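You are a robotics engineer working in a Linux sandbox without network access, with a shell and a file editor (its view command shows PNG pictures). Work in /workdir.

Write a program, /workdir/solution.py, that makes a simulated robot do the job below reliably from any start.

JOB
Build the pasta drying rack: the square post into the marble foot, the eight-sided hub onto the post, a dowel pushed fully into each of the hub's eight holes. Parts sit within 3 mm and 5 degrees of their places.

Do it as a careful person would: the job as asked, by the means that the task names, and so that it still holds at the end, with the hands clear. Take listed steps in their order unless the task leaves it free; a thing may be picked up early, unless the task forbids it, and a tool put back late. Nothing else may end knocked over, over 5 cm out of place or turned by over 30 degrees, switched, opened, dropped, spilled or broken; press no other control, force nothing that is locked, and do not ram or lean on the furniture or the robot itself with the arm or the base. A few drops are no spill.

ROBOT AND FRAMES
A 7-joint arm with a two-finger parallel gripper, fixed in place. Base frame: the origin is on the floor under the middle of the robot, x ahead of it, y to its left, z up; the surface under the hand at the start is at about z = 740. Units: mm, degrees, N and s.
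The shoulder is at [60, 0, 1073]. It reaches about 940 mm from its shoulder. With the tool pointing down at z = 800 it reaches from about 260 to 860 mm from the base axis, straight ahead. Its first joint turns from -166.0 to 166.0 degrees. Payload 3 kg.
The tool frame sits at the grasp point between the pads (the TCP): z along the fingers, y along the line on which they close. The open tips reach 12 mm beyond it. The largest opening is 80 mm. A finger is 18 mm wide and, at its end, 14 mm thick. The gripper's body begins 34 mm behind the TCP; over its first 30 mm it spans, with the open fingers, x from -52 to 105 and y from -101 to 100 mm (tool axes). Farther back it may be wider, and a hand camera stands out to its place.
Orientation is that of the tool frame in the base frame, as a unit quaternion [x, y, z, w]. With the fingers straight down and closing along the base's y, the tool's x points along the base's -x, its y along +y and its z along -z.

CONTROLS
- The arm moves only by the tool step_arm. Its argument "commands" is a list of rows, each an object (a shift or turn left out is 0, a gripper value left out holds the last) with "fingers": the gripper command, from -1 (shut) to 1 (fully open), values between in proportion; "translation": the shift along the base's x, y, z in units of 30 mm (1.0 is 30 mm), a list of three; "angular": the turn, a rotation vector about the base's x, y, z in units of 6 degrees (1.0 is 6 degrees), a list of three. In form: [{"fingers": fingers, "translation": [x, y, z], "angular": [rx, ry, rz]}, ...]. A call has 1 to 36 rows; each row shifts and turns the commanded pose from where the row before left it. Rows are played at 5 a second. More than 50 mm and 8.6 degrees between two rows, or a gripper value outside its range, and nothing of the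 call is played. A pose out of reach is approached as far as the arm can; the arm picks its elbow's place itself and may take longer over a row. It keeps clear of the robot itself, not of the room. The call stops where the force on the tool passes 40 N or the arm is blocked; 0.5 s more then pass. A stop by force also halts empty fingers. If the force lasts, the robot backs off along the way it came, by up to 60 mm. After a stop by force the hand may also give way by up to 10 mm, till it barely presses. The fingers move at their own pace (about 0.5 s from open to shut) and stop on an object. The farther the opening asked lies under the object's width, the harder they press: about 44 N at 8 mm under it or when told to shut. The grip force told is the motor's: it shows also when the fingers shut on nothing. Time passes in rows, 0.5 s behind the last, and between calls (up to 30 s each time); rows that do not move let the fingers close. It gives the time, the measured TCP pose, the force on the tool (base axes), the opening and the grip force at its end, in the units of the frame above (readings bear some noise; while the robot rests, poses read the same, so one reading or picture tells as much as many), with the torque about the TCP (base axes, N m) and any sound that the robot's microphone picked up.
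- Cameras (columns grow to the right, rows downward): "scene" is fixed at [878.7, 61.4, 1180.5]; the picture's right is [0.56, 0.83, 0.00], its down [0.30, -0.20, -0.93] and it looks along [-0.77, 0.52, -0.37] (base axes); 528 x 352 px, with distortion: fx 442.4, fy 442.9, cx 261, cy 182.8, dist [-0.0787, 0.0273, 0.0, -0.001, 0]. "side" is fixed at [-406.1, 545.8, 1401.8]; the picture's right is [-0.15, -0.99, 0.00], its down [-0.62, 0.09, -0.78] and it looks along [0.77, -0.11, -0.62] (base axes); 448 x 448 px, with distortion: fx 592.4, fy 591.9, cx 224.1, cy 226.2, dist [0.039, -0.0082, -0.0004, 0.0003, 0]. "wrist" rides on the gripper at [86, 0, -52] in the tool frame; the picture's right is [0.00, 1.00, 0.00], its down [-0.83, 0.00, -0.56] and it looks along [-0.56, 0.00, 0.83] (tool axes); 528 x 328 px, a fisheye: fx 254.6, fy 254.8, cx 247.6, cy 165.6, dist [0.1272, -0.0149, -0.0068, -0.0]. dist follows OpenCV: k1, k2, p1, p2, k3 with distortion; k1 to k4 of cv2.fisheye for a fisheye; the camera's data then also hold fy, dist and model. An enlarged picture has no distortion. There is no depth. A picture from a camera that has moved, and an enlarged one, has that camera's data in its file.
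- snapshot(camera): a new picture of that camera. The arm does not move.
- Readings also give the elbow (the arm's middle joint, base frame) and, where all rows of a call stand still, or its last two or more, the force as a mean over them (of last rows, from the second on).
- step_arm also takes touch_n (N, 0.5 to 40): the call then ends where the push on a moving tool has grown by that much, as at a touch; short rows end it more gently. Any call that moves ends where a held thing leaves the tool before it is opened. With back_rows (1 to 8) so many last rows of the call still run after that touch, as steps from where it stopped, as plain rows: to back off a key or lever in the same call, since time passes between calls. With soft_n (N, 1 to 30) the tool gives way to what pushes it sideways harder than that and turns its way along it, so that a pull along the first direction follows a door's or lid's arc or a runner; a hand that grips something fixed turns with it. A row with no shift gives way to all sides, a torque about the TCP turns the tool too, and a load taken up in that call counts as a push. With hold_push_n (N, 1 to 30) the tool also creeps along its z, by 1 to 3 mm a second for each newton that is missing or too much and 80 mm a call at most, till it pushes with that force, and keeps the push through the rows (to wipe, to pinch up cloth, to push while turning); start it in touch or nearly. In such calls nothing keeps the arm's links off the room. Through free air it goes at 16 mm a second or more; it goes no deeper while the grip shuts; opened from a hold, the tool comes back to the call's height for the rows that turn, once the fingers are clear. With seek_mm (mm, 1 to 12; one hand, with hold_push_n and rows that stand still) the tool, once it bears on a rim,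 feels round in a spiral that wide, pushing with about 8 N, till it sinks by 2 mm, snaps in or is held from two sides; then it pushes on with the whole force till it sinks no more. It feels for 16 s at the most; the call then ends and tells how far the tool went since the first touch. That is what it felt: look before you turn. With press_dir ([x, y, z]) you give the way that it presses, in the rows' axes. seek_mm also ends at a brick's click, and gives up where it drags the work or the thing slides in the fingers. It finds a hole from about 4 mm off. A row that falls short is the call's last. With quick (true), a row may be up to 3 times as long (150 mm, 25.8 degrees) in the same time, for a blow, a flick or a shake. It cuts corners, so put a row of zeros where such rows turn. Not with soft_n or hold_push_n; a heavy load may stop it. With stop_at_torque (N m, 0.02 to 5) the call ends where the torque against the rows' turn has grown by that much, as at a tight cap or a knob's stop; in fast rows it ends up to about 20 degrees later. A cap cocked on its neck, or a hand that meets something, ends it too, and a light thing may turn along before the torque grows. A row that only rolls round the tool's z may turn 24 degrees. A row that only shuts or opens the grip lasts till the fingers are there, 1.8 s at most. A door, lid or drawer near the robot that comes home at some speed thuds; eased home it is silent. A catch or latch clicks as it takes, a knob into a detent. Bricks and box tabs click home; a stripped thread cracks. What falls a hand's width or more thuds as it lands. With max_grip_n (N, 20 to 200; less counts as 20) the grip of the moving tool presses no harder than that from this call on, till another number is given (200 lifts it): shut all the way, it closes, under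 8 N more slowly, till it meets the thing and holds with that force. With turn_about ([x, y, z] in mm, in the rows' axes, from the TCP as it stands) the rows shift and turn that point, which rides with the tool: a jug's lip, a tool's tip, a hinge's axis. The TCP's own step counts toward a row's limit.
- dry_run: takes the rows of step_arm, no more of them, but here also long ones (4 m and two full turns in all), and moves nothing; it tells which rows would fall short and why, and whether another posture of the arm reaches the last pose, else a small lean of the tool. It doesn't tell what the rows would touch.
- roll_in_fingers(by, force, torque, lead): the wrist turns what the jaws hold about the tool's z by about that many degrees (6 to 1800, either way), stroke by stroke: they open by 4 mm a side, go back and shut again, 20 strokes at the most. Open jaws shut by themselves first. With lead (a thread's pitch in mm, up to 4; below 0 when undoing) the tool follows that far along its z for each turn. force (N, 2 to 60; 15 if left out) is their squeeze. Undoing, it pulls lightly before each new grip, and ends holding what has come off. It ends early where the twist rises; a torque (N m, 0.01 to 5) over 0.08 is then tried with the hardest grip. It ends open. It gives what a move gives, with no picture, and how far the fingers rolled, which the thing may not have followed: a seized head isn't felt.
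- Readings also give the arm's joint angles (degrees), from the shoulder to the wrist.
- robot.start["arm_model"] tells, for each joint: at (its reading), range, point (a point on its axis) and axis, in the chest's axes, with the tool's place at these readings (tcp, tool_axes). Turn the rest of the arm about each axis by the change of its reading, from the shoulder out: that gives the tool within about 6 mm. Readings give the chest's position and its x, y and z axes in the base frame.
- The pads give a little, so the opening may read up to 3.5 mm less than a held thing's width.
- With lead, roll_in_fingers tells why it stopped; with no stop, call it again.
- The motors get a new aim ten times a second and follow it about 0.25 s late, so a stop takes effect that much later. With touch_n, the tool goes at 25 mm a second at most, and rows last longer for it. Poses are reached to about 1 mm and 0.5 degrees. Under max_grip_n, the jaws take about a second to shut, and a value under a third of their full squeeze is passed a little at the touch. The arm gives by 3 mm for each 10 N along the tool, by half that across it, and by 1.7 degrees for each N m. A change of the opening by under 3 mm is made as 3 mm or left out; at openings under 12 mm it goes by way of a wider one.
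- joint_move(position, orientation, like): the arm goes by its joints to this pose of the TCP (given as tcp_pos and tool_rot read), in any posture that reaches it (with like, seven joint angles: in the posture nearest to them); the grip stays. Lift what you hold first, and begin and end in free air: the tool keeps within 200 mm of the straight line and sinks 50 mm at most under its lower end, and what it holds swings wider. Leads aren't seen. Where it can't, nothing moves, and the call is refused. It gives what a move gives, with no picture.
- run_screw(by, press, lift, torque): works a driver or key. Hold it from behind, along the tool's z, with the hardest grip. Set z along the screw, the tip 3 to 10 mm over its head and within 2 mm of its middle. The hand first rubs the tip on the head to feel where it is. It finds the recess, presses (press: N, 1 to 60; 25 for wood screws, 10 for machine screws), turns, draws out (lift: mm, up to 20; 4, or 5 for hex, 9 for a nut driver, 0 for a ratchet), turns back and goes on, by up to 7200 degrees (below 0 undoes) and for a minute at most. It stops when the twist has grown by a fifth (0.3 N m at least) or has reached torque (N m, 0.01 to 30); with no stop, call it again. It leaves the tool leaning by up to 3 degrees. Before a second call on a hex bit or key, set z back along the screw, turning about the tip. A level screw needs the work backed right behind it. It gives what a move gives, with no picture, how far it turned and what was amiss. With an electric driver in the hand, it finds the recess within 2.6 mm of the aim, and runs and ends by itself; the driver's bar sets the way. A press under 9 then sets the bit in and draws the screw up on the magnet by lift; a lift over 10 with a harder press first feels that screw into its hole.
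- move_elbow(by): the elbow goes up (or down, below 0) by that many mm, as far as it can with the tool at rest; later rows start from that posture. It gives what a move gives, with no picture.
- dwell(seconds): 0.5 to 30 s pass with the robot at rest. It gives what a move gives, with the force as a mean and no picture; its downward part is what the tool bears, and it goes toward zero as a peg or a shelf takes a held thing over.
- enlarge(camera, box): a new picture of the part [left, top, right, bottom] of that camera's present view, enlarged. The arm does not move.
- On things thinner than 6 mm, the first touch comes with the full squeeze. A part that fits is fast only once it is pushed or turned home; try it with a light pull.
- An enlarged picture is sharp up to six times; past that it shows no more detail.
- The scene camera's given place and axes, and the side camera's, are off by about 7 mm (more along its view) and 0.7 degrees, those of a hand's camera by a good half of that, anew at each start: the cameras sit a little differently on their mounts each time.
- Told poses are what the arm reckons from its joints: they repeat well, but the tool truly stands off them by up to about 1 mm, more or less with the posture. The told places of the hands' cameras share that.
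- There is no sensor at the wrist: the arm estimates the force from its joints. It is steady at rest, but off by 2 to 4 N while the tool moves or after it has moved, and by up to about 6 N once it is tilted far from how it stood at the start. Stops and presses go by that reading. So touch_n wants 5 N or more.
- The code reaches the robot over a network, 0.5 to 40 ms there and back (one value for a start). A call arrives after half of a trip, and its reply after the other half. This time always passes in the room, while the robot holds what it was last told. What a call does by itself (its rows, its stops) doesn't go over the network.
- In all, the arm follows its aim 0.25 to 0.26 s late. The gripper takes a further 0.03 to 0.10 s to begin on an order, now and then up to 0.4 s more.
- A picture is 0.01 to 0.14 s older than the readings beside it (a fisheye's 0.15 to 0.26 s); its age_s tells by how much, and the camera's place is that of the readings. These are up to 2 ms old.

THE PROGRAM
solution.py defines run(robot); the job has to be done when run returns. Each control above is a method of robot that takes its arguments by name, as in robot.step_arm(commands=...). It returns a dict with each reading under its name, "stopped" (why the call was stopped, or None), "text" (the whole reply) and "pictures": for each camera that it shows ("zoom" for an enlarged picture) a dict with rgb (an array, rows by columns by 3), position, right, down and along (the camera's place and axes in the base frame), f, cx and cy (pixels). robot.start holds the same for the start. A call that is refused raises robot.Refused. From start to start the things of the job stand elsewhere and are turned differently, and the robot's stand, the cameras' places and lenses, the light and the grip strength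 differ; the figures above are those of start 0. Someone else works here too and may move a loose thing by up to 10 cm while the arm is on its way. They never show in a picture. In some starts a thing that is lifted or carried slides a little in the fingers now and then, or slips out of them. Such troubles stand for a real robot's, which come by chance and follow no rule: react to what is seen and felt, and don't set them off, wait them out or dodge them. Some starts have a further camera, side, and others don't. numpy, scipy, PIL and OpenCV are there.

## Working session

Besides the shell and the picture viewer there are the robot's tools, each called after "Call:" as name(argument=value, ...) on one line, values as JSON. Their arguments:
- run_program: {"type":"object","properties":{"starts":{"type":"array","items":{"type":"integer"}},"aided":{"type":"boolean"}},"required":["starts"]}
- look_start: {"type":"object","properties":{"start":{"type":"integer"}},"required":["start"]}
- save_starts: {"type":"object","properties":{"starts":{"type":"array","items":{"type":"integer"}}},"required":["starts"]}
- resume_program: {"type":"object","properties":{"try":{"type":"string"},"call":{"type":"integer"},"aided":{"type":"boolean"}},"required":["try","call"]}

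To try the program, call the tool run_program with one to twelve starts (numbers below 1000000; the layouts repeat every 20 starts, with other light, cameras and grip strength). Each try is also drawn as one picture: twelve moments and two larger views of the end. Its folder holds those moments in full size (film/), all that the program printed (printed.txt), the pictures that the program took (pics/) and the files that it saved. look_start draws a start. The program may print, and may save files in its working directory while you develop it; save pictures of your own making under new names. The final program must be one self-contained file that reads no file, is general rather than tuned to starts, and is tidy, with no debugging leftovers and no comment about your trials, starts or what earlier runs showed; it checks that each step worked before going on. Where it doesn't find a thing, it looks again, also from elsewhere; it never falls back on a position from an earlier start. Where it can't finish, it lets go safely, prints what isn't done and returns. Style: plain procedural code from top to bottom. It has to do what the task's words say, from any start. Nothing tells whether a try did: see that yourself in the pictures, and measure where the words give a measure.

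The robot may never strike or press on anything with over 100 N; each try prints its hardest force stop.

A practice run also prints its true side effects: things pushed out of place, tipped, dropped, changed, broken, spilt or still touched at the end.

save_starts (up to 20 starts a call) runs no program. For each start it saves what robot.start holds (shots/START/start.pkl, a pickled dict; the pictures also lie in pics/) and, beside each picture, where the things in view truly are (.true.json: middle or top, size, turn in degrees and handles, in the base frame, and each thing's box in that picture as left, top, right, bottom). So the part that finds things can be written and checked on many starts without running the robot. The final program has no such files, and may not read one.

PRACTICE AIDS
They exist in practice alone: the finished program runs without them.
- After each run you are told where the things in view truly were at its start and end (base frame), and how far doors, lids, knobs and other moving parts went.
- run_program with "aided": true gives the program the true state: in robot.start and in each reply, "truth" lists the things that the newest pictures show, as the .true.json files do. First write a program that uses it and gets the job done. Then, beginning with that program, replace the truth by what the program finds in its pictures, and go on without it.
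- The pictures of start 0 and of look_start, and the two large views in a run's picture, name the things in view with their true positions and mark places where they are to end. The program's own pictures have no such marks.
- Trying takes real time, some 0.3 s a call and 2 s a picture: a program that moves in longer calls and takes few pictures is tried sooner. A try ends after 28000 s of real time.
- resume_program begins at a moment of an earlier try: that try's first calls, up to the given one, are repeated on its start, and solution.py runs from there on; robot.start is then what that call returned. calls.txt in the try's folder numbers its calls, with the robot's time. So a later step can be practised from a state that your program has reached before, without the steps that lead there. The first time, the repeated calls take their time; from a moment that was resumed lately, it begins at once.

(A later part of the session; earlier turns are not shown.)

Call:
run_program(starts=[105,106,107,108,109,110,111,112,113,114,115,116])

```text
start 105: the program ran to its end; ended at 785 s after 551 calls; force stops 0; side effects: none; picture: runs/040_start105/film.png
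truly, at the start (base frame, mm): marble foot middle [269.0, 630.0, 767.0], turned -46.0 degrees; square post middle [410.0, 722.0, 752.0], turned -43.0 degrees; eight-sided hub middle [247.0, 443.0, 779.0], turned 138.0 degrees; dowel middle [371.0, 337.0, 758.0], turned 49.0 degrees; dowel middle [393.0, 362.0, 758.0], turned 49.0 degrees; dowel middle [416.0, 388.0, 758.0], turned 49.0 degrees; dowel middle [438.0, 414.0, 758.0], turned 49.0 degrees; dowel middle [460.0, 440.0, 758.0], turned 49.0 degrees; dowel middle [482.0, 465.0, 758.0], turned 49.0 degrees; dowel middle [504.0, 491.0, 758.0], turned 49.0 degrees; dowel middle [526.0, 517.0, 758.0], turned 49.0 degrees; dowel rest middle [449.0, 427.0, 749.0], turned -41.0 degrees; whey pan middle [544.0, 290.0, 751.0], turned 45.0 degrees; curd mould middle [615.0, 149.0, 773.0], turned 45.0 degrees
truly, at the end (base frame, mm): marble foot middle [269.0, 630.0, 767.0], turned -46.0 degrees; square post middle [269.0, 629.0, 866.0], turned 44.0 degrees; eight-sided hub middle [269.0, 630.0, 997.0], turned 134.0 degrees; dowel middle [336.0, 559.0, 995.0], turned 59.0 degrees; dowel middle [266.0, 531.0, 995.0], turned 15.0 degrees; dowel middle [367.0, 628.0, 995.0], turned 104.0 degrees; dowel middle [197.0, 562.0, 995.0], turned -31.0 degrees; dowel middle [339.0, 698.0, 996.0], turned 139.0 degrees; dowel middle [270.0, 728.0, 995.0], turned -165.0 degrees; dowel middle [170.0, 632.0, 995.0], turned -75.0 degrees; dowel middle [201.0, 701.0, 995.0], turned -124.0 degrees; dowel rest middle [448.0, 425.0, 749.0], turned -40.0 degrees
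truly, parts that move: brown mailer right inner wall turns from 90 (shut) to 0 (open) degrees: 0 at the start, 0 to 0 on the way, 0 at the end; brown mailer right wall top turns from 90 (shut) to 0 (open) degrees: 0 at the start, 0 to 0 on the way, 0 at the end; brown mailer right outer wall turns from 90 (shut) to 0 (open) degrees: -0 at the start, -0 to -0 on the way, -0 at the end; brown mailer right back ear turns from 90 (shut) to 0 (open) degrees: 0 at the start, 0 to 0 on the way, 0 at the end; brown mailer right front ear turns from 90 (shut) to 0 (open) degrees: -0 at the start, -0 to -0 on the way, -0 at the end; brown mailer right lid wing turns from 90 (shut) to 0 (open) degrees: 0 at the start, 0 to 0 on the way, 0 at the end; brown mailer front wall turns from 90 (shut) to 0 (open) degrees: 0 at the start, 0 to 0 on the way, 0 at the end
Trouble: the dowel slipped out of the fingers.
The rack is built.

start 106: the program ran to its end; ended at 738 s after 482 calls; force stops 0; side effects: none; picture: runs/040_start106/film.png
truly, at the start (base frame, mm): marble foot middle [370.0, 541.0, 767.0], turned -50.0 degrees; square post middle [541.0, 615.0, 752.0], turned -50.0 degrees; eight-sided hub middle [217.0, 461.0, 779.0], turned -98.0 degrees; dowel middle [394.0, 262.0, 758.0], turned 47.0 degrees; dowel middle [417.0, 287.0, 758.0], turned 47.0 degrees; dowel middle [440.0, 311.0, 758.0], turned 47.0 degrees; dowel middle [463.0, 336.0, 758.0], turned 47.0 degrees; dowel middle [486.0, 361.0, 758.0], turned 47.0 degrees; dowel middle [509.0, 386.0, 758.0], turned 47.0 degrees; dowel middle [533.0, 411.0, 758.0], turned 47.0 degrees; dowel middle [556.0, 436.0, 758.0], turned 47.0 degrees; brown mailer right front ear middle [91.0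, 613.0, 741.0], turned to -0.0 degrees (shut 90.0, open 0.0); brown mailer right wall top middle [180.0, 647.0, 741.0], turned to 0.0 degrees (shut 90.0, open 0.0); brown mailer right inner wall middle [202.0, 624.0, 741.0], turned to 0.0 degrees (shut 90.0, open 0.0); brown mailer right outer wall middle [157.0, 670.0, 741.0], turned to -0.0 degrees (shut 90.0, open 0.0); brown mailer front wall middle [5.0, 698.0, 741.0], turned to 0.0 degrees (shut 90.0, open 0.0)
truly, at the end (base frame, mm): marble foot middle [370.0, 542.0, 767.0], turned -50.0 degrees; square post middle [370.0, 542.0, 866.0], turned 130.0 degrees; eight-sided hub middle [370.0, 542.0, 997.0], turned -140.0 degrees; dowel middle [362.0, 444.0, 996.0], turned 19.0 degrees; dowel middle [433.0, 467.0, 995.0], turned 57.0 degrees; dowel middle [468.0, 533.0, 995.0], turned 101.0 degrees; dowel middle [295.0, 479.0, 995.0], turned -34.0 degrees; dowel middle [445.0, 605.0, 995.0], turned 146.0 degrees; dowel middle [379.0, 639.0, 996.0], turned -24.0 degrees; dowel middle [272.0, 551.0, 995.0], turned -78.0 degrees; dowel middle [306.0, 616.0, 996.0], turned -121.0 degrees; dowel rest middle [475.0, 349.0, 749.0], turned -43.0 degrees
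truly, parts that move: brown mailer right front ear turns from 90 (shut) to 0 (open) degrees: -0 at the start, -0 to -0 on the way, -0 at the end; brown mailer right wall top turns from 90 (shut) to 0 (open) degrees: 0 at the start, 0 to 0 on the way, 0 at the end; brown mailer right inner wall turns from 90 (shut) to 0 (open) degrees: 0 at the start, 0 to 0 on the way, 0 at the end; brown mailer right outer wall turns from 90 (shut) to 0 (open) degrees: -0 at the start, -0 to -0 on the way, -0 at the end; brown mailer front wall turns from 90 (shut) to 0 (open) degrees: 0 at the start, 0 to 0 on the way, 0 at the end; brown mailer right back ear turns from 90 (shut) to 0 (open) degrees: 0 at the start, 0 to 0 on the way, 0 at the end; brown mailer right lid wing turns from 90 (shut) to 0 (open) degrees: 0 at the start, 0 to 0 on the way, 0 at the end
The rack is built.

start 107: the program ran to its end; ended at 832 s after 592 calls; force stops 0; side effects: none; picture: runs/040_start107/film.png
truly, at the start (base frame, mm): marble foot middle [318.0, 624.0, 767.0], turned -51.0 degrees; square post middle [479.0, 656.0, 752.0], turned -47.0 degrees; eight-sided hub middle [207.0, 510.0, 779.0], turned -52.0 degrees; dowel middle [312.0, 362.0, 758.0], turned 37.0 degrees; dowel middle [339.0, 382.0, 758.0], turned 37.0 degrees; dowel middle [366.0, 403.0, 758.0], turned 37.0 degrees; dowel middle [394.0, 423.0, 758.0], turned 37.0 degrees; dowel middle [421.0, 444.0, 758.0], turned 37.0 degrees; dowel middle [448.0, 464.0, 758.0], turned 37.0 degrees; dowel middle [475.0, 485.0, 758.0], turned 37.0 degrees; dowel middle [502.0, 505.0, 758.0], turned 37.0 degrees; dowel rest middle [408.0, 434.0, 749.0], turned -53.0 degrees; whey pan middle [544.0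, 290.0, 751.0], turned 45.0 degrees
truly, at the end (base frame, mm): marble foot middle [318.0, 624.0, 767.0], turned -51.0 degrees; square post middle [318.0, 624.0, 866.0], turned 129.0 degrees; eight-sided hub middle [318.0, 624.0, 997.0], turned -51.0 degrees; dowel middle [308.0, 526.0, 996.0], turned 22.0 degrees; dowel middle [380.0, 548.0, 995.0], turned 52.0 degrees; dowel middle [416.0, 614.0, 995.0], turned 97.0 degrees; dowel middle [242.0, 562.0, 995.0], turned -38.0 degrees; dowel middle [394.0, 686.0, 995.0], turned 133.0 degrees; dowel middle [221.0, 637.0, 995.0], turned -86.0 degrees; dowel middle [330.0, 722.0, 996.0], turned -29.0 degrees; dowel middle [258.0, 702.0, 995.0], turned -126.0 degrees; dowel rest middle [406.0, 433.0, 749.0], turned -53.0 degrees
truly, parts that move: brown mailer right inner wall turns from 90 (shut) to 0 (open) degrees: 0 at the start, 0 to 0 on the way, 0 at the end; brown mailer right wall top turns from 90 (shut) to 0 (open) degrees: 0 at the start, 0 to 0 on the way, 0 at the end; brown mailer right outer wall turns from 90 (shut) to 0 (open) degrees: -0 at the start, -0 to -0 on the way, -0 at the end; brown mailer right back ear turns from 90 (shut) to 0 (open) degrees: 0 at the start, 0 to 0 on the way, 0 at the end; brown mailer right lid wing turns from 90 (shut) to 0 (open) degrees: 0 at the start, 0 to 0 on the way, 0 at the end; brown mailer right front ear turns from 90 (shut) to 0 (open) degrees: -0 at the start, -0 to -0 on the way, -0 at the end
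The rack is built.

start 108: the program ran to its end; ended at 852 s after 591 calls; force stops 0; side effects: none; picture: runs/040_start108/film.png
truly, at the start (base frame, mm): marble foot middle [324.0, 492.0, 767.0], turned -38.0 degrees; square post middle [473.0, 523.0, 752.0], turned -38.0 degrees; eight-sided hub middle [152.0, 403.0, 779.0], turned 20.0 degrees; dowel middle [350.0, 213.0, 758.0], turned 43.0 degrees; dowel middle [375.0, 236.0, 758.0], turned 43.0 degrees; dowel middle [399.0, 260.0, 758.0], turned 43.0 degrees; dowel middle [424.0, 283.0, 758.0], turned 43.0 degrees; dowel middle [449.0, 306.0, 758.0], turned 43.0 degrees; dowel middle [474.0, 330.0, 758.0], turned 43.0 degrees; dowel middle [498.0, 353.0, 758.0], turned 43.0 degrees; dowel middle [523.0, 376.0, 758.0], turned 43.0 degrees; brown mailer right front ear middle [20.0, 542.0, 741.0], turned to -0.0 degrees (shut 90.0, open 0.0); brown mailer right inner wall middle [131.0, 554.0, 741.0], turned to 0.0 degrees (shut 90.0, open 0.0); brown mailer right wall top middle [109.0, 576.0, 741.0], turned to 0.0 degrees (shut 90.0, open 0.0); brown mailer right outer wall middle [86.0, 599.0, 741.0], turned to -0.0 degrees (shut 90.0, open 0.0); brown mailer front wall middle [-66.0, 627.0, 741.0], turned to 0.0 degrees (shut 90.0, open 0.0)
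truly, at the end (base frame, mm): marble foot middle [324.0, 493.0, 767.0], turned -37.0 degrees; square post middle [324.0, 493.0, 866.0], turned 143.0 degrees; eight-sided hub middle [324.0, 493.0, 997.0], turned -37.0 degrees; dowel middle [337.0, 396.0, 996.0], turned 129.0 degrees; dowel middle [402.0, 434.0, 995.0], turned -137.0 degrees; dowel middle [265.0, 415.0, 995.0], turned 130.0 degrees; dowel middle [421.0, 507.0, 995.0], turned -92.0 degrees; dowel middle [383.0, 572.0, 996.0], turned -43.0 degrees; dowel middle [227.0, 480.0, 995.0], turned 94.0 degrees; dowel middle [311.0, 591.0, 995.0], turned -2.0 degrees; dowel middle [247.0, 554.0, 995.0], turned -115.0 degrees; dowel rest middle [442.0, 300.0, 749.0], turned -46.0 degrees
truly, parts that move: brown mailer right front ear turns from 90 (shut) to 0 (open) degrees: -0 at the start, -0 to -0 on the way, -0 at the end; brown mailer right inner wall turns from 90 (shut) to 0 (open) degrees: 0 at the start, 0 to 0 on the way, 0 at the end; brown mailer right wall top turns from 90 (shut) to 0 (open) degrees: 0 at the start, 0 to 0 on the way, 0 at the end; brown mailer right outer wall turns from 90 (shut) to 0 (open) degrees: -0 at the start, -0 to -0 on the way, -0 at the end; brown mailer front wall turns from 90 (shut) to 0 (open) degrees: 0 at the start, 0 to 0 on the way, 0 at the end; brown mailer right back ear turns from 90 (shut) to 0 (open) degrees: 0 at the start, 0 to 0 on the way, 0 at the end; brown mailer right lid wing turns from 90 (shut) to 0 (open) degrees: 0 at the start, 0 to 0 on the way, 0 at the end
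Trouble: the dowel slipped out of the fingers.
The rack is built.

start 109: the program ran to its end; ended at 814 s after 553 calls; force stops 0; side effects: none; picture: runs/040_start109/film.png
truly, at the start (base frame, mm): marble foot middle [380.0, 639.0, 767.0], turned -45.0 degrees; square post middle [531.0, 705.0, 752.0], turned -42.0 degrees; eight-sided hub middle [215.0, 576.0, 779.0], turned -58.0 degrees; dowel middle [389.0, 377.0, 758.0], turned 49.0 degrees; dowel middle [411.0, 402.0, 758.0], turned 49.0 degrees; dowel middle [434.0, 428.0, 758.0], turned 49.0 degrees; dowel middle [456.0, 453.0, 758.0], turned 49.0 degrees; dowel middle [478.0, 479.0, 758.0], turned 49.0 degrees; dowel middle [501.0, 504.0, 758.0], turned 49.0 degrees; dowel middle [523.0, 530.0, 758.0], turned 49.0 degrees; dowel middle [546.0, 555.0, 758.0], turned 49.0 degrees; dowel rest middle [468.0, 467.0, 749.0], turned -41.0 degrees; whey pan middle [615.0, 290.0, 751.0], turned 45.0 degrees
truly, at the end (base frame, mm): marble foot middle [380.0, 639.0, 767.0], turned -45.0 degrees; square post middle [380.0, 640.0, 866.0], turned 45.0 degrees; eight-sided hub middle [380.0, 639.0, 997.0], turned -45.0 degrees; dowel middle [380.0, 541.0, 995.0], turned 17.0 degrees; dowel middle [450.0, 570.0, 995.0], turned 59.0 degrees; dowel middle [311.0, 570.0, 995.0], turned -32.0 degrees; dowel middle [478.0, 638.0, 996.0], turned 94.0 degrees; dowel middle [450.0, 709.0, 995.0], turned 139.0 degrees; dowel middle [381.0, 737.0, 996.0], turned -24.0 degrees; dowel middle [282.0, 639.0, 995.0], turned -74.0 degrees; dowel middle [311.0, 709.0, 995.0], turned 36.0 degrees; dowel rest middle [468.0, 466.0, 749.0], turned -42.0 degrees
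truly, parts that move: brown mailer right inner wall turns from 90 (shut) to 0 (open) degrees: 0 at the start, 0 to 0 on the way, 0 at the end; brown mailer right wall top turns from 90 (shut) to 0 (open) degrees: 0 at the start, 0 to 0 on the way, 0 at the end; brown mailer right outer wall turns from 90 (shut) to 0 (open) degrees: -0 at the start, -0 to -0 on the way, -0 at the end; brown mailer right back ear turns from 90 (shut) to 0 (open) degrees: 0 at the start, 0 to 0 on the way, 0 at the end; brown mailer right front ear turns from 90 (shut) to 0 (open) degrees: -0 at the start, -0 to -0 on the way, -0 at the end; brown mailer right lid wing turns from 90 (shut) to 0 (open) degrees: 0 at the start, 0 to 0 on the way, 0 at the end
The rack is built.

start 110: the program ran to its end; ended at 738 s after 486 calls; force stops 0; side effects: none; picture: runs/040_start110/film.png
truly, at the start (base frame, mm): marble foot middle [309.0, 564.0, 767.0], turned -47.0 degrees; square post middle [427.0, 646.0, 752.0], turned -49.0 degrees; eight-sided hub middle [195.0, 451.0, 779.0], turned 118.0 degrees; dowel middle [303.0, 306.0, 758.0], turned 40.0 degrees; dowel middle [330.0, 328.0, 758.0], turned 40.0 degrees; dowel middle [356.0, 349.0, 758.0], turned 40.0 degrees; dowel middle [382.0, 371.0, 758.0], turned 40.0 degrees; dowel middle [408.0, 393.0, 758.0], turned 40.0 degrees; dowel middle [434.0, 415.0, 758.0], turned 40.0 degrees; dowel middle [460.0, 437.0, 758.0], turned 40.0 degrees; dowel middle [486.0, 458.0, 758.0], turned 40.0 degrees; brown mailer right inner wall middle [131.0, 624.0, 741.0], turned to 0.0 degrees (shut 90.0, open 0.0); brown mailer right wall top middle [109.0, 647.0, 741.0], turned to 0.0 degrees (shut 90.0, open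 0.0); dowel rest middle [395.0, 383.0, 749.0], turned -50.0 degrees; brown mailer right outer wall middle [86.0, 670.0, 741.0], turned to -0.0 degrees (shut 90.0, open 0.0); brown mailer right front ear middle [20.0, 613.0, 741.0], turned to -0.0 degrees (shut 90.0, open 0.0)
truly, at the end (base frame, mm): marble foot middle [308.0, 564.0, 767.0], turned -47.0 degrees; square post middle [308.0, 564.0, 866.0], turned 133.0 degrees; eight-sided hub middle [308.0, 564.0, 997.0], turned 133.0 degrees; dowel middle [305.0, 466.0, 995.0], turned 11.0 degrees; dowel middle [375.0, 492.0, 995.0], turned 58.0 degrees; dowel middle [236.0, 497.0, 995.0], turned -31.0 degrees; dowel middle [407.0, 561.0, 995.0], turned 104.0 degrees; dowel middle [380.0, 631.0, 995.0], turned 148.0 degrees; dowel middle [210.0, 567.0, 995.0], turned -77.0 degrees; dowel middle [312.0, 662.0, 995.0], turned -166.0 degrees; dowel middle [241.0, 635.0, 995.0], turned -121.0 degrees; dowel rest middle [394.0, 381.0, 749.0], turned -50.0 degrees
truly, parts that move: brown mailer right inner wall turns from 90 (shut) to 0 (open) degrees: 0 at the start, 0 to 0 on the way, 0 at the end; brown mailer right wall top turns from 90 (shut) to 0 (open) degrees: 0 at the start, 0 to 0 on the way, 0 at the end; brown mailer right outer wall turns from 90 (shut) to 0 (open) degrees: -0 at the start, -0 to -0 on the way, -0 at the end; brown mailer right front ear turns from 90 (shut) to 0 (open) degrees: -0 at the start, -0 to -0 on the way, -0 at the end; brown mailer right back ear turns from 90 (shut) to 0 (open) degrees: 0 at the start, 0 to 0 on the way, 0 at the end; brown mailer right lid wing turns from 90 (shut) to 0 (open) degrees: 0 at the start, 0 to 0 on the way, 0 at the end
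The rack is built.

start 111: the program ran to its end; ended at 736 s after 505 calls; force stops 0; side effects: none; picture: runs/040_start111/film.png
truly, at the start (base frame, mm): marble foot middle [186.0, 573.0, 767.0], turned -40.0 degrees; square post middle [350.0, 670.0, 752.0], turned -44.0 degrees; eight-sided hub middle [98.0, 441.0, 779.0], turned 61.0 degrees; dowel middle [263.0, 304.0, 758.0], turned 48.0 degrees; dowel middle [286.0, 329.0, 758.0], turned 48.0 degrees; dowel middle [308.0, 354.0, 758.0], turned 48.0 degrees; dowel middle [331.0, 379.0, 758.0], turned 48.0 degrees; dowel middle [354.0, 405.0, 758.0], turned 48.0 degrees; dowel middle [377.0, 430.0, 758.0], turned 48.0 degrees; dowel middle [400.0, 455.0, 758.0], turned 48.0 degrees; dowel middle [423.0, 480.0, 758.0], turned 48.0 degrees; brown mailer right front ear middle [-86.0, 648.0, 741.0], turned to -0.0 degrees (shut 90.0, open 0.0)
truly, at the end (base frame, mm): marble foot middle [186.0, 573.0, 767.0], turned -39.0 degrees; square post middle [186.0, 573.0, 866.0], turned 141.0 degrees; eight-sided hub middle [186.0, 573.0, 997.0], turned 51.0 degrees; dowel middle [196.0, 476.0, 996.0], turned 11.0 degrees; dowel middle [261.0, 511.0, 995.0], turned 67.0 degrees; dowel middle [284.0, 583.0, 995.0], turned 113.0 degrees; dowel middle [123.0, 498.0, 995.0], turned -23.0 degrees; dowel middle [248.0, 650.0, 995.0], turned 157.0 degrees; dowel middle [88.0, 564.0, 995.0], turned -69.0 degrees; dowel middle [176.0, 671.0, 995.0], turned -159.0 degrees; dowel middle [111.0, 637.0, 996.0], turned -113.0 degrees; dowel rest middle [342.0, 391.0, 749.0], turned -42.0 degrees
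truly, parts that move: brown mailer right front ear turns from 90 (shut) to 0 (open) degrees: -0 at the start, -0 to -0 on the way, -0 at the end; brown mailer right inner wall turns from 90 (shut) to 0 (open) degrees: 0 at the start, 0 to 0 on the way, 0 at the end; brown mailer right wall top turns from 90 (shut) to 0 (open) degrees: 0 at the start, 0 to 0 on the way, 0 at the end; brown mailer right outer wall turns from 90 (shut) to 0 (open) degrees: -0 at the start, -0 to -0 on the way, -0 at the end; brown mailer right back ear turns from 90 (shut) to 0 (open) degrees: 0 at the start, 0 to 0 on the way, 0 at the end; brown mailer right lid wing turns from 90 (shut) to 0 (open) degrees: 0 at the start, 0 to 0 on the way, 0 at the end
The rack is built.

start 112: the program ran to its end; ended at 804 s after 546 calls; force stops 0; side effects: none; picture: runs/040_start112/film.png
truly, at the start (base frame, mm): marble foot middle [261.0, 665.0, 767.0], turned -153.0 degrees; square post middle [373.0, 750.0, 752.0], turned -36.0 degrees; eight-sided hub middle [179.0, 508.0, 779.0], turned 120.0 degrees; dowel middle [278.0, 393.0, 758.0], turned 37.0 degrees; dowel middle [305.0, 413.0, 758.0], turned 37.0 degrees; dowel middle [332.0, 433.0, 758.0], turned 37.0 degrees; dowel middle [360.0, 454.0, 758.0], turned 37.0 degrees; dowel middle [387.0, 474.0, 758.0], turned 37.0 degrees; dowel middle [414.0, 494.0, 758.0], turned 37.0 degrees; dowel middle [442.0, 514.0, 758.0], turned 37.0 degrees; dowel middle [469.0, 535.0, 758.0], turned 37.0 degrees; brown mailer right front ear middle [-15.0, 719.0, 741.0], turned to -0.0 degrees (shut 90.0, open 0.0); brown mailer right inner wall middle [96.0, 730.0, 741.0], turned to 0.0 degrees (shut 90.0,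 open 0.0)
truly, at the end (base frame, mm): marble foot middle [261.0, 665.0, 767.0], turned -153.0 degrees; square post middle [261.0, 665.0, 866.0], turned 117.0 degrees; eight-sided hub middle [261.0, 665.0, 997.0], turned 117.0 degrees; dowel middle [305.0, 577.0, 996.0], turned 47.0 degrees; dowel middle [230.0, 571.0, 995.0], turned -3.0 degrees; dowel middle [354.0, 635.0, 995.0], turned 88.0 degrees; dowel middle [348.0, 709.0, 996.0], turned 122.0 degrees; dowel middle [173.0, 620.0, 995.0], turned -48.0 degrees; dowel middle [291.0, 758.0, 995.0], turned 178.0 degrees; dowel middle [167.0, 695.0, 995.0], turned -92.0 degrees; dowel middle [216.0, 752.0, 995.0], turned 10.0 degrees; dowel rest middle [372.0, 463.0, 749.0], turned -53.0 degrees
truly, parts that move: brown mailer right front ear turns from 90 (shut) to 0 (open) degrees: -0 at the start, -0 to -0 on the way, -0 at the end; brown mailer right inner wall turns from 90 (shut) to 0 (open) degrees: 0 at the start, 0 to 0 on the way, 0 at the end; brown mailer right wall top turns from 90 (shut) to 0 (open) degrees: 0 at the start, 0 to 0 on the way, 0 at the end; brown mailer right outer wall turns from 90 (shut) to 0 (open) degrees: -0 at the start, -0 to -0 on the way, -0 at the end; brown mailer right back ear turns from 90 (shut) to 0 (open) degrees: 0 at the start, 0 to 0 on the way, 0 at the end; brown mailer right lid wing turns from 90 (shut) to 0 (open) degrees: 0 at the start, 0 to 0 on the way, 0 at the end
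The rack is built.

start 113: the program ran to its end; ended at 784 s after 512 calls; force stops 0; side effects: none; picture: runs/040_start113/film.png
truly, at the start (base frame, mm): marble foot middle [388.0, 641.0, 767.0], turned 50.0 degrees; square post middle [515.0, 712.0, 752.0], turned -41.0 degrees; eight-sided hub middle [225.0, 543.0, 779.0], turned -14.0 degrees; dowel middle [384.0, 356.0, 758.0], turned 39.0 degrees; dowel middle [410.0, 377.0, 758.0], turned 39.0 degrees; dowel middle [436.0, 399.0, 758.0], turned 39.0 degrees; dowel middle [463.0, 420.0, 758.0], turned 39.0 degrees; dowel middle [489.0, 442.0, 758.0], turned 39.0 degrees; dowel middle [515.0, 464.0, 758.0], turned 39.0 degrees; dowel middle [541.0, 485.0, 758.0], turned 39.0 degrees; dowel middle [568.0, 507.0, 758.0], turned 39.0 degrees; dowel rest middle [476.0, 432.0, 749.0], turned -51.0 degrees; whey pan middle [615.0, 290.0, 751.0], turned 45.0 degrees
truly, at the end (base frame, mm): marble foot middle [388.0, 641.0, 767.0], turned 50.0 degrees; square post middle [388.0, 641.0, 866.0], turned 140.0 degrees; eight-sided hub middle [388.0, 641.0, 997.0], turned -40.0 degrees; dowel middle [397.0, 543.0, 996.0], turned 108.0 degrees; dowel middle [463.0, 578.0, 995.0], turned 66.0 degrees; dowel middle [325.0, 566.0, 995.0], turned -24.0 degrees; dowel middle [485.0, 650.0, 996.0], turned 101.0 degrees; dowel middle [450.0, 716.0, 996.0], turned 145.0 degrees; dowel middle [290.0, 632.0, 995.0], turned -69.0 degrees; dowel middle [378.0, 738.0, 996.0], turned -12.0 degrees; dowel middle [312.0, 703.0, 995.0], turned -112.0 degrees; dowel rest middle [476.0, 431.0, 749.0], turned -51.0 degrees
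truly, parts that move: brown mailer right inner wall turns from 90 (shut) to 0 (open) degrees: 0 at the start, 0 to 0 on the way, 0 at the end; brown mailer right wall top turns from 90 (shut) to 0 (open) degrees: 0 at the start, 0 to 0 on the way, 0 at the end; brown mailer right outer wall turns from 90 (shut) to 0 (open) degrees: -0 at the start, -0 to -0 on the way, -0 at the end; brown mailer right back ear turns from 90 (shut) to 0 (open) degrees: 0 at the start, 0 to 0 on the way, 0 at the end; brown mailer right front ear turns from 90 (shut) to 0 (open) degrees: -0 at the start, -0 to -0 on the way, -0 at the end; brown mailer right lid wing turns from 90 (shut) to 0 (open) degrees: 0 at the start, 0 to 0 on the way, 0 at the end
The rack is built.

start 114: the program ran to its end; ended at 920 s after 664 calls; force stops 0; side effects: none; picture: runs/040_start114/film.png
truly, at the start (base frame, mm): marble foot middle [306.0, 636.0, 767.0], turned -50.0 degrees; square post middle [464.0, 683.0, 752.0], turned -36.0 degrees; eight-sided hub middle [204.0, 517.0, 779.0], turned -161.0 degrees; dowel middle [366.0, 346.0, 758.0], turned 53.0 degrees; dowel middle [386.0, 373.0, 758.0], turned 53.0 degrees; dowel middle [407.0, 400.0, 758.0], turned 53.0 degrees; dowel middle [427.0, 427.0, 758.0], turned 53.0 degrees; dowel middle [447.0, 455.0, 758.0], turned 53.0 degrees; dowel middle [468.0, 482.0, 758.0], turned 53.0 degrees; dowel middle [488.0, 509.0, 758.0], turned 53.0 degrees; dowel middle [508.0, 537.0, 758.0], turned 53.0 degrees; brown mailer right front ear middle [20.0, 684.0, 741.0], turned to -0.0 degrees (shut 90.0, open 0.0); brown mailer right inner wall middle [131.0, 695.0, 741.0], turned to 0.0 degrees (shut 90.0,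 open 0.0); brown mailer right wall top middle [109.0, 717.0, 741.0], turned to 0.0 degrees (shut 90.0, open 0.0); brown mailer right outer wall middle [86.0, 740.0, 741.0], turned to -0.0 degrees (shut 90.0, open 0.0)
truly, at the end (base frame, mm): marble foot middle [306.0, 637.0, 767.0], turned -50.0 degrees; square post middle [306.0, 636.0, 866.0], turned 40.0 degrees; eight-sided hub middle [306.0, 637.0, 997.0], turned -140.0 degrees; dowel middle [369.0, 562.0, 996.0], turned 63.0 degrees; dowel middle [298.0, 539.0, 996.0], turned 169.0 degrees; dowel middle [404.0, 629.0, 995.0], turned -102.0 degrees; dowel middle [231.0, 573.0, 995.0], turned -46.0 degrees; dowel middle [379.0, 702.0, 995.0], turned 136.0 degrees; dowel middle [313.0, 734.0, 995.0], turned -22.0 degrees; dowel middle [208.0, 645.0, 996.0], turned 65.0 degrees; dowel middle [242.0, 711.0, 995.0], turned -126.0 degrees; dowel rest middle [443.0, 448.0, 749.0], turned -38.0 degrees
truly, parts that move: brown mailer right front ear turns from 90 (shut) to 0 (open) degrees: -0 at the start, -0 to -0 on the way, -0 at the end; brown mailer right inner wall turns from 90 (shut) to 0 (open) degrees: 0 at the start, 0 to 0 on the way, 0 at the end; brown mailer right wall top turns from 90 (shut) to 0 (open) degrees: 0 at the start, 0 to 0 on the way, 0 at the end; brown mailer right outer wall turns from 90 (shut) to 0 (open) degrees: -0 at the start, -0 to -0 on the way, -0 at the end; brown mailer right back ear turns from 90 (shut) to 0 (open) degrees: 0 at the start, 0 to 0 on the way, 0 at the end; brown mailer right lid wing turns from 90 (shut) to 0 (open) degrees: 0 at the start, 0 to 0 on the way, 0 at the end
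Trouble: the dowel slipped out of the fingers.
Trouble: the dowel slipped out of the fingers.
Trouble: the dowel slipped out of the fingers.
The rack is built.

start 115: the program ran to its end; ended at 771 s after 557 calls; force stops 0; side effects: none; picture: runs/040_start115/film.png
truly, at the start (base frame, mm): marble foot middle [340.0, 676.0, 767.0], turned -125.0 degrees; square post middle [465.0, 764.0, 752.0], turned -45.0 degrees; eight-sided hub middle [222.0, 557.0, 779.0], turned -50.0 degrees; dowel middle [384.0, 392.0, 758.0], turned 45.0 degrees; dowel middle [408.0, 416.0, 758.0], turned 45.0 degrees; dowel middle [432.0, 440.0, 758.0], turned 45.0 degrees; dowel middle [456.0, 464.0, 758.0], turned 45.0 degrees; dowel middle [480.0, 488.0, 758.0], turned 45.0 degrees; dowel middle [504.0, 512.0, 758.0], turned 45.0 degrees; dowel middle [528.0, 536.0, 758.0], turned 45.0 degrees; dowel middle [552.0, 560.0, 758.0], turned 45.0 degrees; dowel rest middle [469.0, 476.0, 749.0], turned -45.0 degrees
truly, at the end (base frame, mm): marble foot middle [340.0, 676.0, 767.0], turned -125.0 degrees; square post middle [340.0, 676.0, 866.0], turned 55.0 degrees; eight-sided hub middle [340.0, 676.0, 997.0], turned -35.0 degrees; dowel middle [357.0, 579.0, 996.0], turned 29.0 degrees; dowel middle [420.0, 620.0, 995.0], turned 68.0 degrees; dowel middle [284.0, 596.0, 995.0], turned -23.0 degrees; dowel middle [437.0, 694.0, 995.0], turned 104.0 degrees; dowel middle [396.0, 757.0, 996.0], turned -145.0 degrees; dowel middle [243.0, 660.0, 995.0], turned -62.0 degrees; dowel middle [323.0, 773.0, 995.0], turned -9.0 degrees; dowel middle [259.0, 732.0, 995.0], turned -110.0 degrees; dowel rest middle [469.0, 476.0, 749.0], turned -45.0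 degrees
truly, parts that move: brown mailer right inner wall turns from 90 (shut) to 0 (open) degrees: 0 at the start, 0 to 0 on the way, 0 at the end; brown mailer right wall top turns from 90 (shut) to 0 (open) degrees: 0 at the start, 0 to 0 on the way, 0 at the end; brown mailer right outer wall turns from 90 (shut) to 0 (open) degrees: -0 at the start, -0 to -0 on the way, -0 at the end; brown mailer right back ear turns from 90 (shut) to 0 (open) degrees: 0 at the start, 0 to 0 on the way, 0 at the end; brown mailer right front ear turns from 90 (shut) to 0 (open) degrees: -0 at the start, -0 to -0 on the way, -0 at the end; brown mailer right lid wing turns from 90 (shut) to 0 (open) degrees: 0 at the start, 0 to 0 on the way, 0 at the end
The rack is built.

start 116: the program ran to its end; ended at 723 s after 482 calls; force stops 0; side effects: none; picture: runs/040_start116/film.png
truly, at the start (base frame, mm): marble foot middle [259.0, 593.0, 767.0], turned -115.0 degrees; square post middle [436.0, 639.0, 752.0], turned -45.0 degrees; eight-sided hub middle [167.0, 439.0, 779.0], turned 128.0 degrees; dowel middle [315.0, 287.0, 758.0], turned 53.0 degrees; dowel middle [335.0, 314.0, 758.0], turned 53.0 degrees; dowel middle [355.0, 342.0, 758.0], turned 53.0 degrees; dowel middle [376.0, 369.0, 758.0], turned 53.0 degrees; dowel middle [396.0, 396.0, 758.0], turned 53.0 degrees; dowel middle [417.0, 423.0, 758.0], turned 53.0 degrees; dowel middle [437.0, 450.0, 758.0], turned 53.0 degrees; dowel middle [458.0, 477.0, 758.0], turned 53.0 degrees; dowel rest middle [387.0, 383.0, 749.0], turned -37.0 degrees; whey pan middle [509.0, 255.0, 751.0], turned 45.0 degrees; press base middle [711.0, 435.0, 856.0], turned 45.0 degrees
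truly, at the end (base frame, mm): marble foot middle [259.0, 593.0, 767.0], turned -115.0 degrees; square post middle [259.0, 593.0, 866.0], turned 155.0 degrees; eight-sided hub middle [259.0, 594.0, 997.0], turned 155.0 degrees; dowel middle [293.0, 502.0, 995.0], turned 32.0 degrees; dowel middle [348.0, 553.0, 995.0], turned 79.0 degrees; dowel middle [218.0, 504.0, 995.0], turned -9.0 degrees; dowel middle [351.0, 628.0, 995.0], turned 125.0 degrees; dowel middle [167.0, 560.0, 995.0], turned -55.0 degrees; dowel middle [299.0, 683.0, 995.0], turned 171.0 degrees; dowel middle [225.0, 686.0, 995.0], turned -145.0 degrees; dowel middle [170.0, 635.0, 996.0], turned -109.0 degrees; dowel rest middle [386.0, 382.0, 749.0], turned -37.0 degrees
truly, parts that move: brown mailer right inner wall turns from 90 (shut) to 0 (open) degrees: 0 at the start, 0 to 0 on the way, 0 at the end; brown mailer right wall top turns from 90 (shut) to 0 (open) degrees: 0 at the start, 0 to 0 on the way, 0 at the end; brown mailer right outer wall turns from 90 (shut) to 0 (open) degrees: -0 at the start, -0 to -0 on the way, -0 at the end; brown mailer right back ear turns from 90 (shut) to 0 (open) degrees: 0 at the start, 0 to 0 on the way, 0 at the end; brown mailer right front ear turns from 90 (shut) to 0 (open) degrees: -0 at the start, -0 to -0 on the way, -0 at the end; brown mailer right lid wing turns from 90 (shut) to 0 (open) degrees: 0 at the start, 0 to 0 on the way, 0 at the end
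The rack is built.
```

```bash
cd /workdir; cat > tmp/chk040.py <<'E'
import numpy as np
R={
105:((269,630,-46),(269,629,866,44),(269,630,997,134),[(336,559,995),(266,531,995),(367,628,995),(197,562,995),(339,698,996),(270,728,995),(170,632,995),(201,701,995)]),
106:((370,542,-50),(370,542,866,130),(370,542,997,-140),[(362,444,996),(433,467,995),(468,533,995),(295,479,995),(445,605,995),(379,639,996),(272,551,995),(306,616,996)]),
107:((318,624,-51),(318,624,866,129),(318,624,997,-51),[(308,526,996),(380,548,995),(416,614,995),(242,562,995),(394,686,995),(221,637,995),(330,722,996),(258,702,995)]),
108:((324,493,-37),(324,493,866,143),(324,493,997,-37),[(337,396,996),(402,434,995),(265,415,995),(421,507,995),(383,572,996),(227,480,995),(311,591,995),(247,554,995)]),
109:((380,639,-45),(380,640,866,45),(380,639,997,-45),[(380,541,995),(450,570,995),(311,570,995),(478,638,996),(450,709,995),(381,737,996),(282,639,995),(311,709,995)]),
110:((308,564,-47),(308,564,866,133),(308,564,997,133),[(305,466,995),(375,492,995),(236,497,995),(407,561,995),(380,631,995),(210,567,995),(312,662,995),(241,635,995)]),
111:((186,573,-39),(186,573,866,141),(186,573,997,51),[(196,476,996),(261,511,995),(284,583,995),(123,498,995),(248,650,995),(88,564,995),(176,671,995),(111,637,996)]),
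112:((261,665,-153),(261,665,866,117),(261,665,997,117),[(305,577,996),(230,571,995),(354,635,995),(348,709,996),(173,620,995),(291,758,995),(167,695,995),(216,752,995)]),
113:((388,641,50),(388,641,866,140),(388,641,997,-40),[(397,543,996),(463,578,995),(325,566,995),(485,650,996),(450,716,996),(290,632,995),(378,738,996),(312,703,995)]),
114:((306,637,-50),(306,636,866,40),(306,637,997,-140),[(369,562,996),(298,539,996),(404,629,995),(231,573,995),(379,702,995),(313,734,995),(208,645,996),(242,711,995)]),
115:((340,676,-125),(340,676,866,55),(340,676,997,-35),[(357,579,996),(420,620,995),(284,596,995),(437,694,995),(396,757,996),(243,660,995),(323,773,995),(259,732,995)]),
116:((259,593,-115),(259,593,866,155),(259,594,997,155),[(293,502,995),(348,553,995),(218,504,995),(351,628,995),(167,560,995),(299,683,995),(225,686,995),(170,635,996)]),
}
for s,(f,p,h,ds) in R.items():
    ds=np.array(ds,float); d=ds[:,:2]-h[:2]; r=np.hypot(*d.T); a=np.degrees(np.arctan2(d[:,1],d[:,0]))-h[3]
    k=np.round(a/45); da=a-45*k
    hz=h[2]-39+40
    off=np.sqrt((r-98)**2+(r*np.radians(da))**2+(ds[:,2]-hz)**2)
    print(s,'holes',len(set(k%8)),'r %.1f..%.1f'%(r.min(),r.max()),'side %.1f mm'%abs(r*np.radians(da)).max(),'dz %.0f'%abs(ds[:,2]-hz).max(),'off max %.1f'%off.max(),'post-foot %.1f'%np.hypot(p[0]-f[0],p[1]-f[1]),'yaw',(p[3]-f[2]+45)%90-45,(h[3]-p[3]+45)%90-45)
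E
python3 tmp/chk040.py; grep -n "998\|place\|goal\|to end" -i start0/pics/000_scene.json | head; ls shots | head -3
```

```text
105 holes 8 r 97.6..99.0 side 1.3 mm dz 3 off max 3.4 post-foot 1.0 yaw 0 0
106 holes 8 r 97.4..98.4 side 1.5 mm dz 3 off max 3.1 post-foot 0.0 yaw 0 0
107 holes 8 r 97.9..98.7 side 2.8 mm dz 3 off max 4.1 post-foot 0.0 yaw 0 0
108 holes 8 r 97.8..98.9 side 2.4 mm dz 3 off max 3.8 post-foot 0.0 yaw 0 0
109 holes 8 r 97.6..99.0 side 1.0 mm dz 3 off max 3.2 post-foot 1.0 yaw 0 0
110 holes 8 r 97.6..99.0 side 0.6 mm dz 3 off max 3.2 post-foot 0.0 yaw 0 0
111 holes 8 r 97.3..98.9 side 2.5 mm dz 3 off max 3.5 post-foot 0.0 yaw 0 0
112 holes 8 r 97.5..99.0 side 0.7 mm dz 3 off max 3.2 post-foot 0.0 yaw 0 0
113 holes 8 r 97.3..98.4 side 1.5 mm dz 3 off max 3.3 post-foot 0.0 yaw 0 0
114 holes 8 r 97.3..98.6 side 2.9 mm dz 3 off max 4.2 post-foot 1.0 yaw 0 0
115 holes 8 r 97.7..98.7 side 1.1 mm dz 3 off max 3.2 post-foot 0.0 yaw 0 0
116 holes 8 r 97.6..98.9 side 1.4 mm dz 3 off max 3.3 post-foot 0.0 yaw 0 0
0
1
10
```

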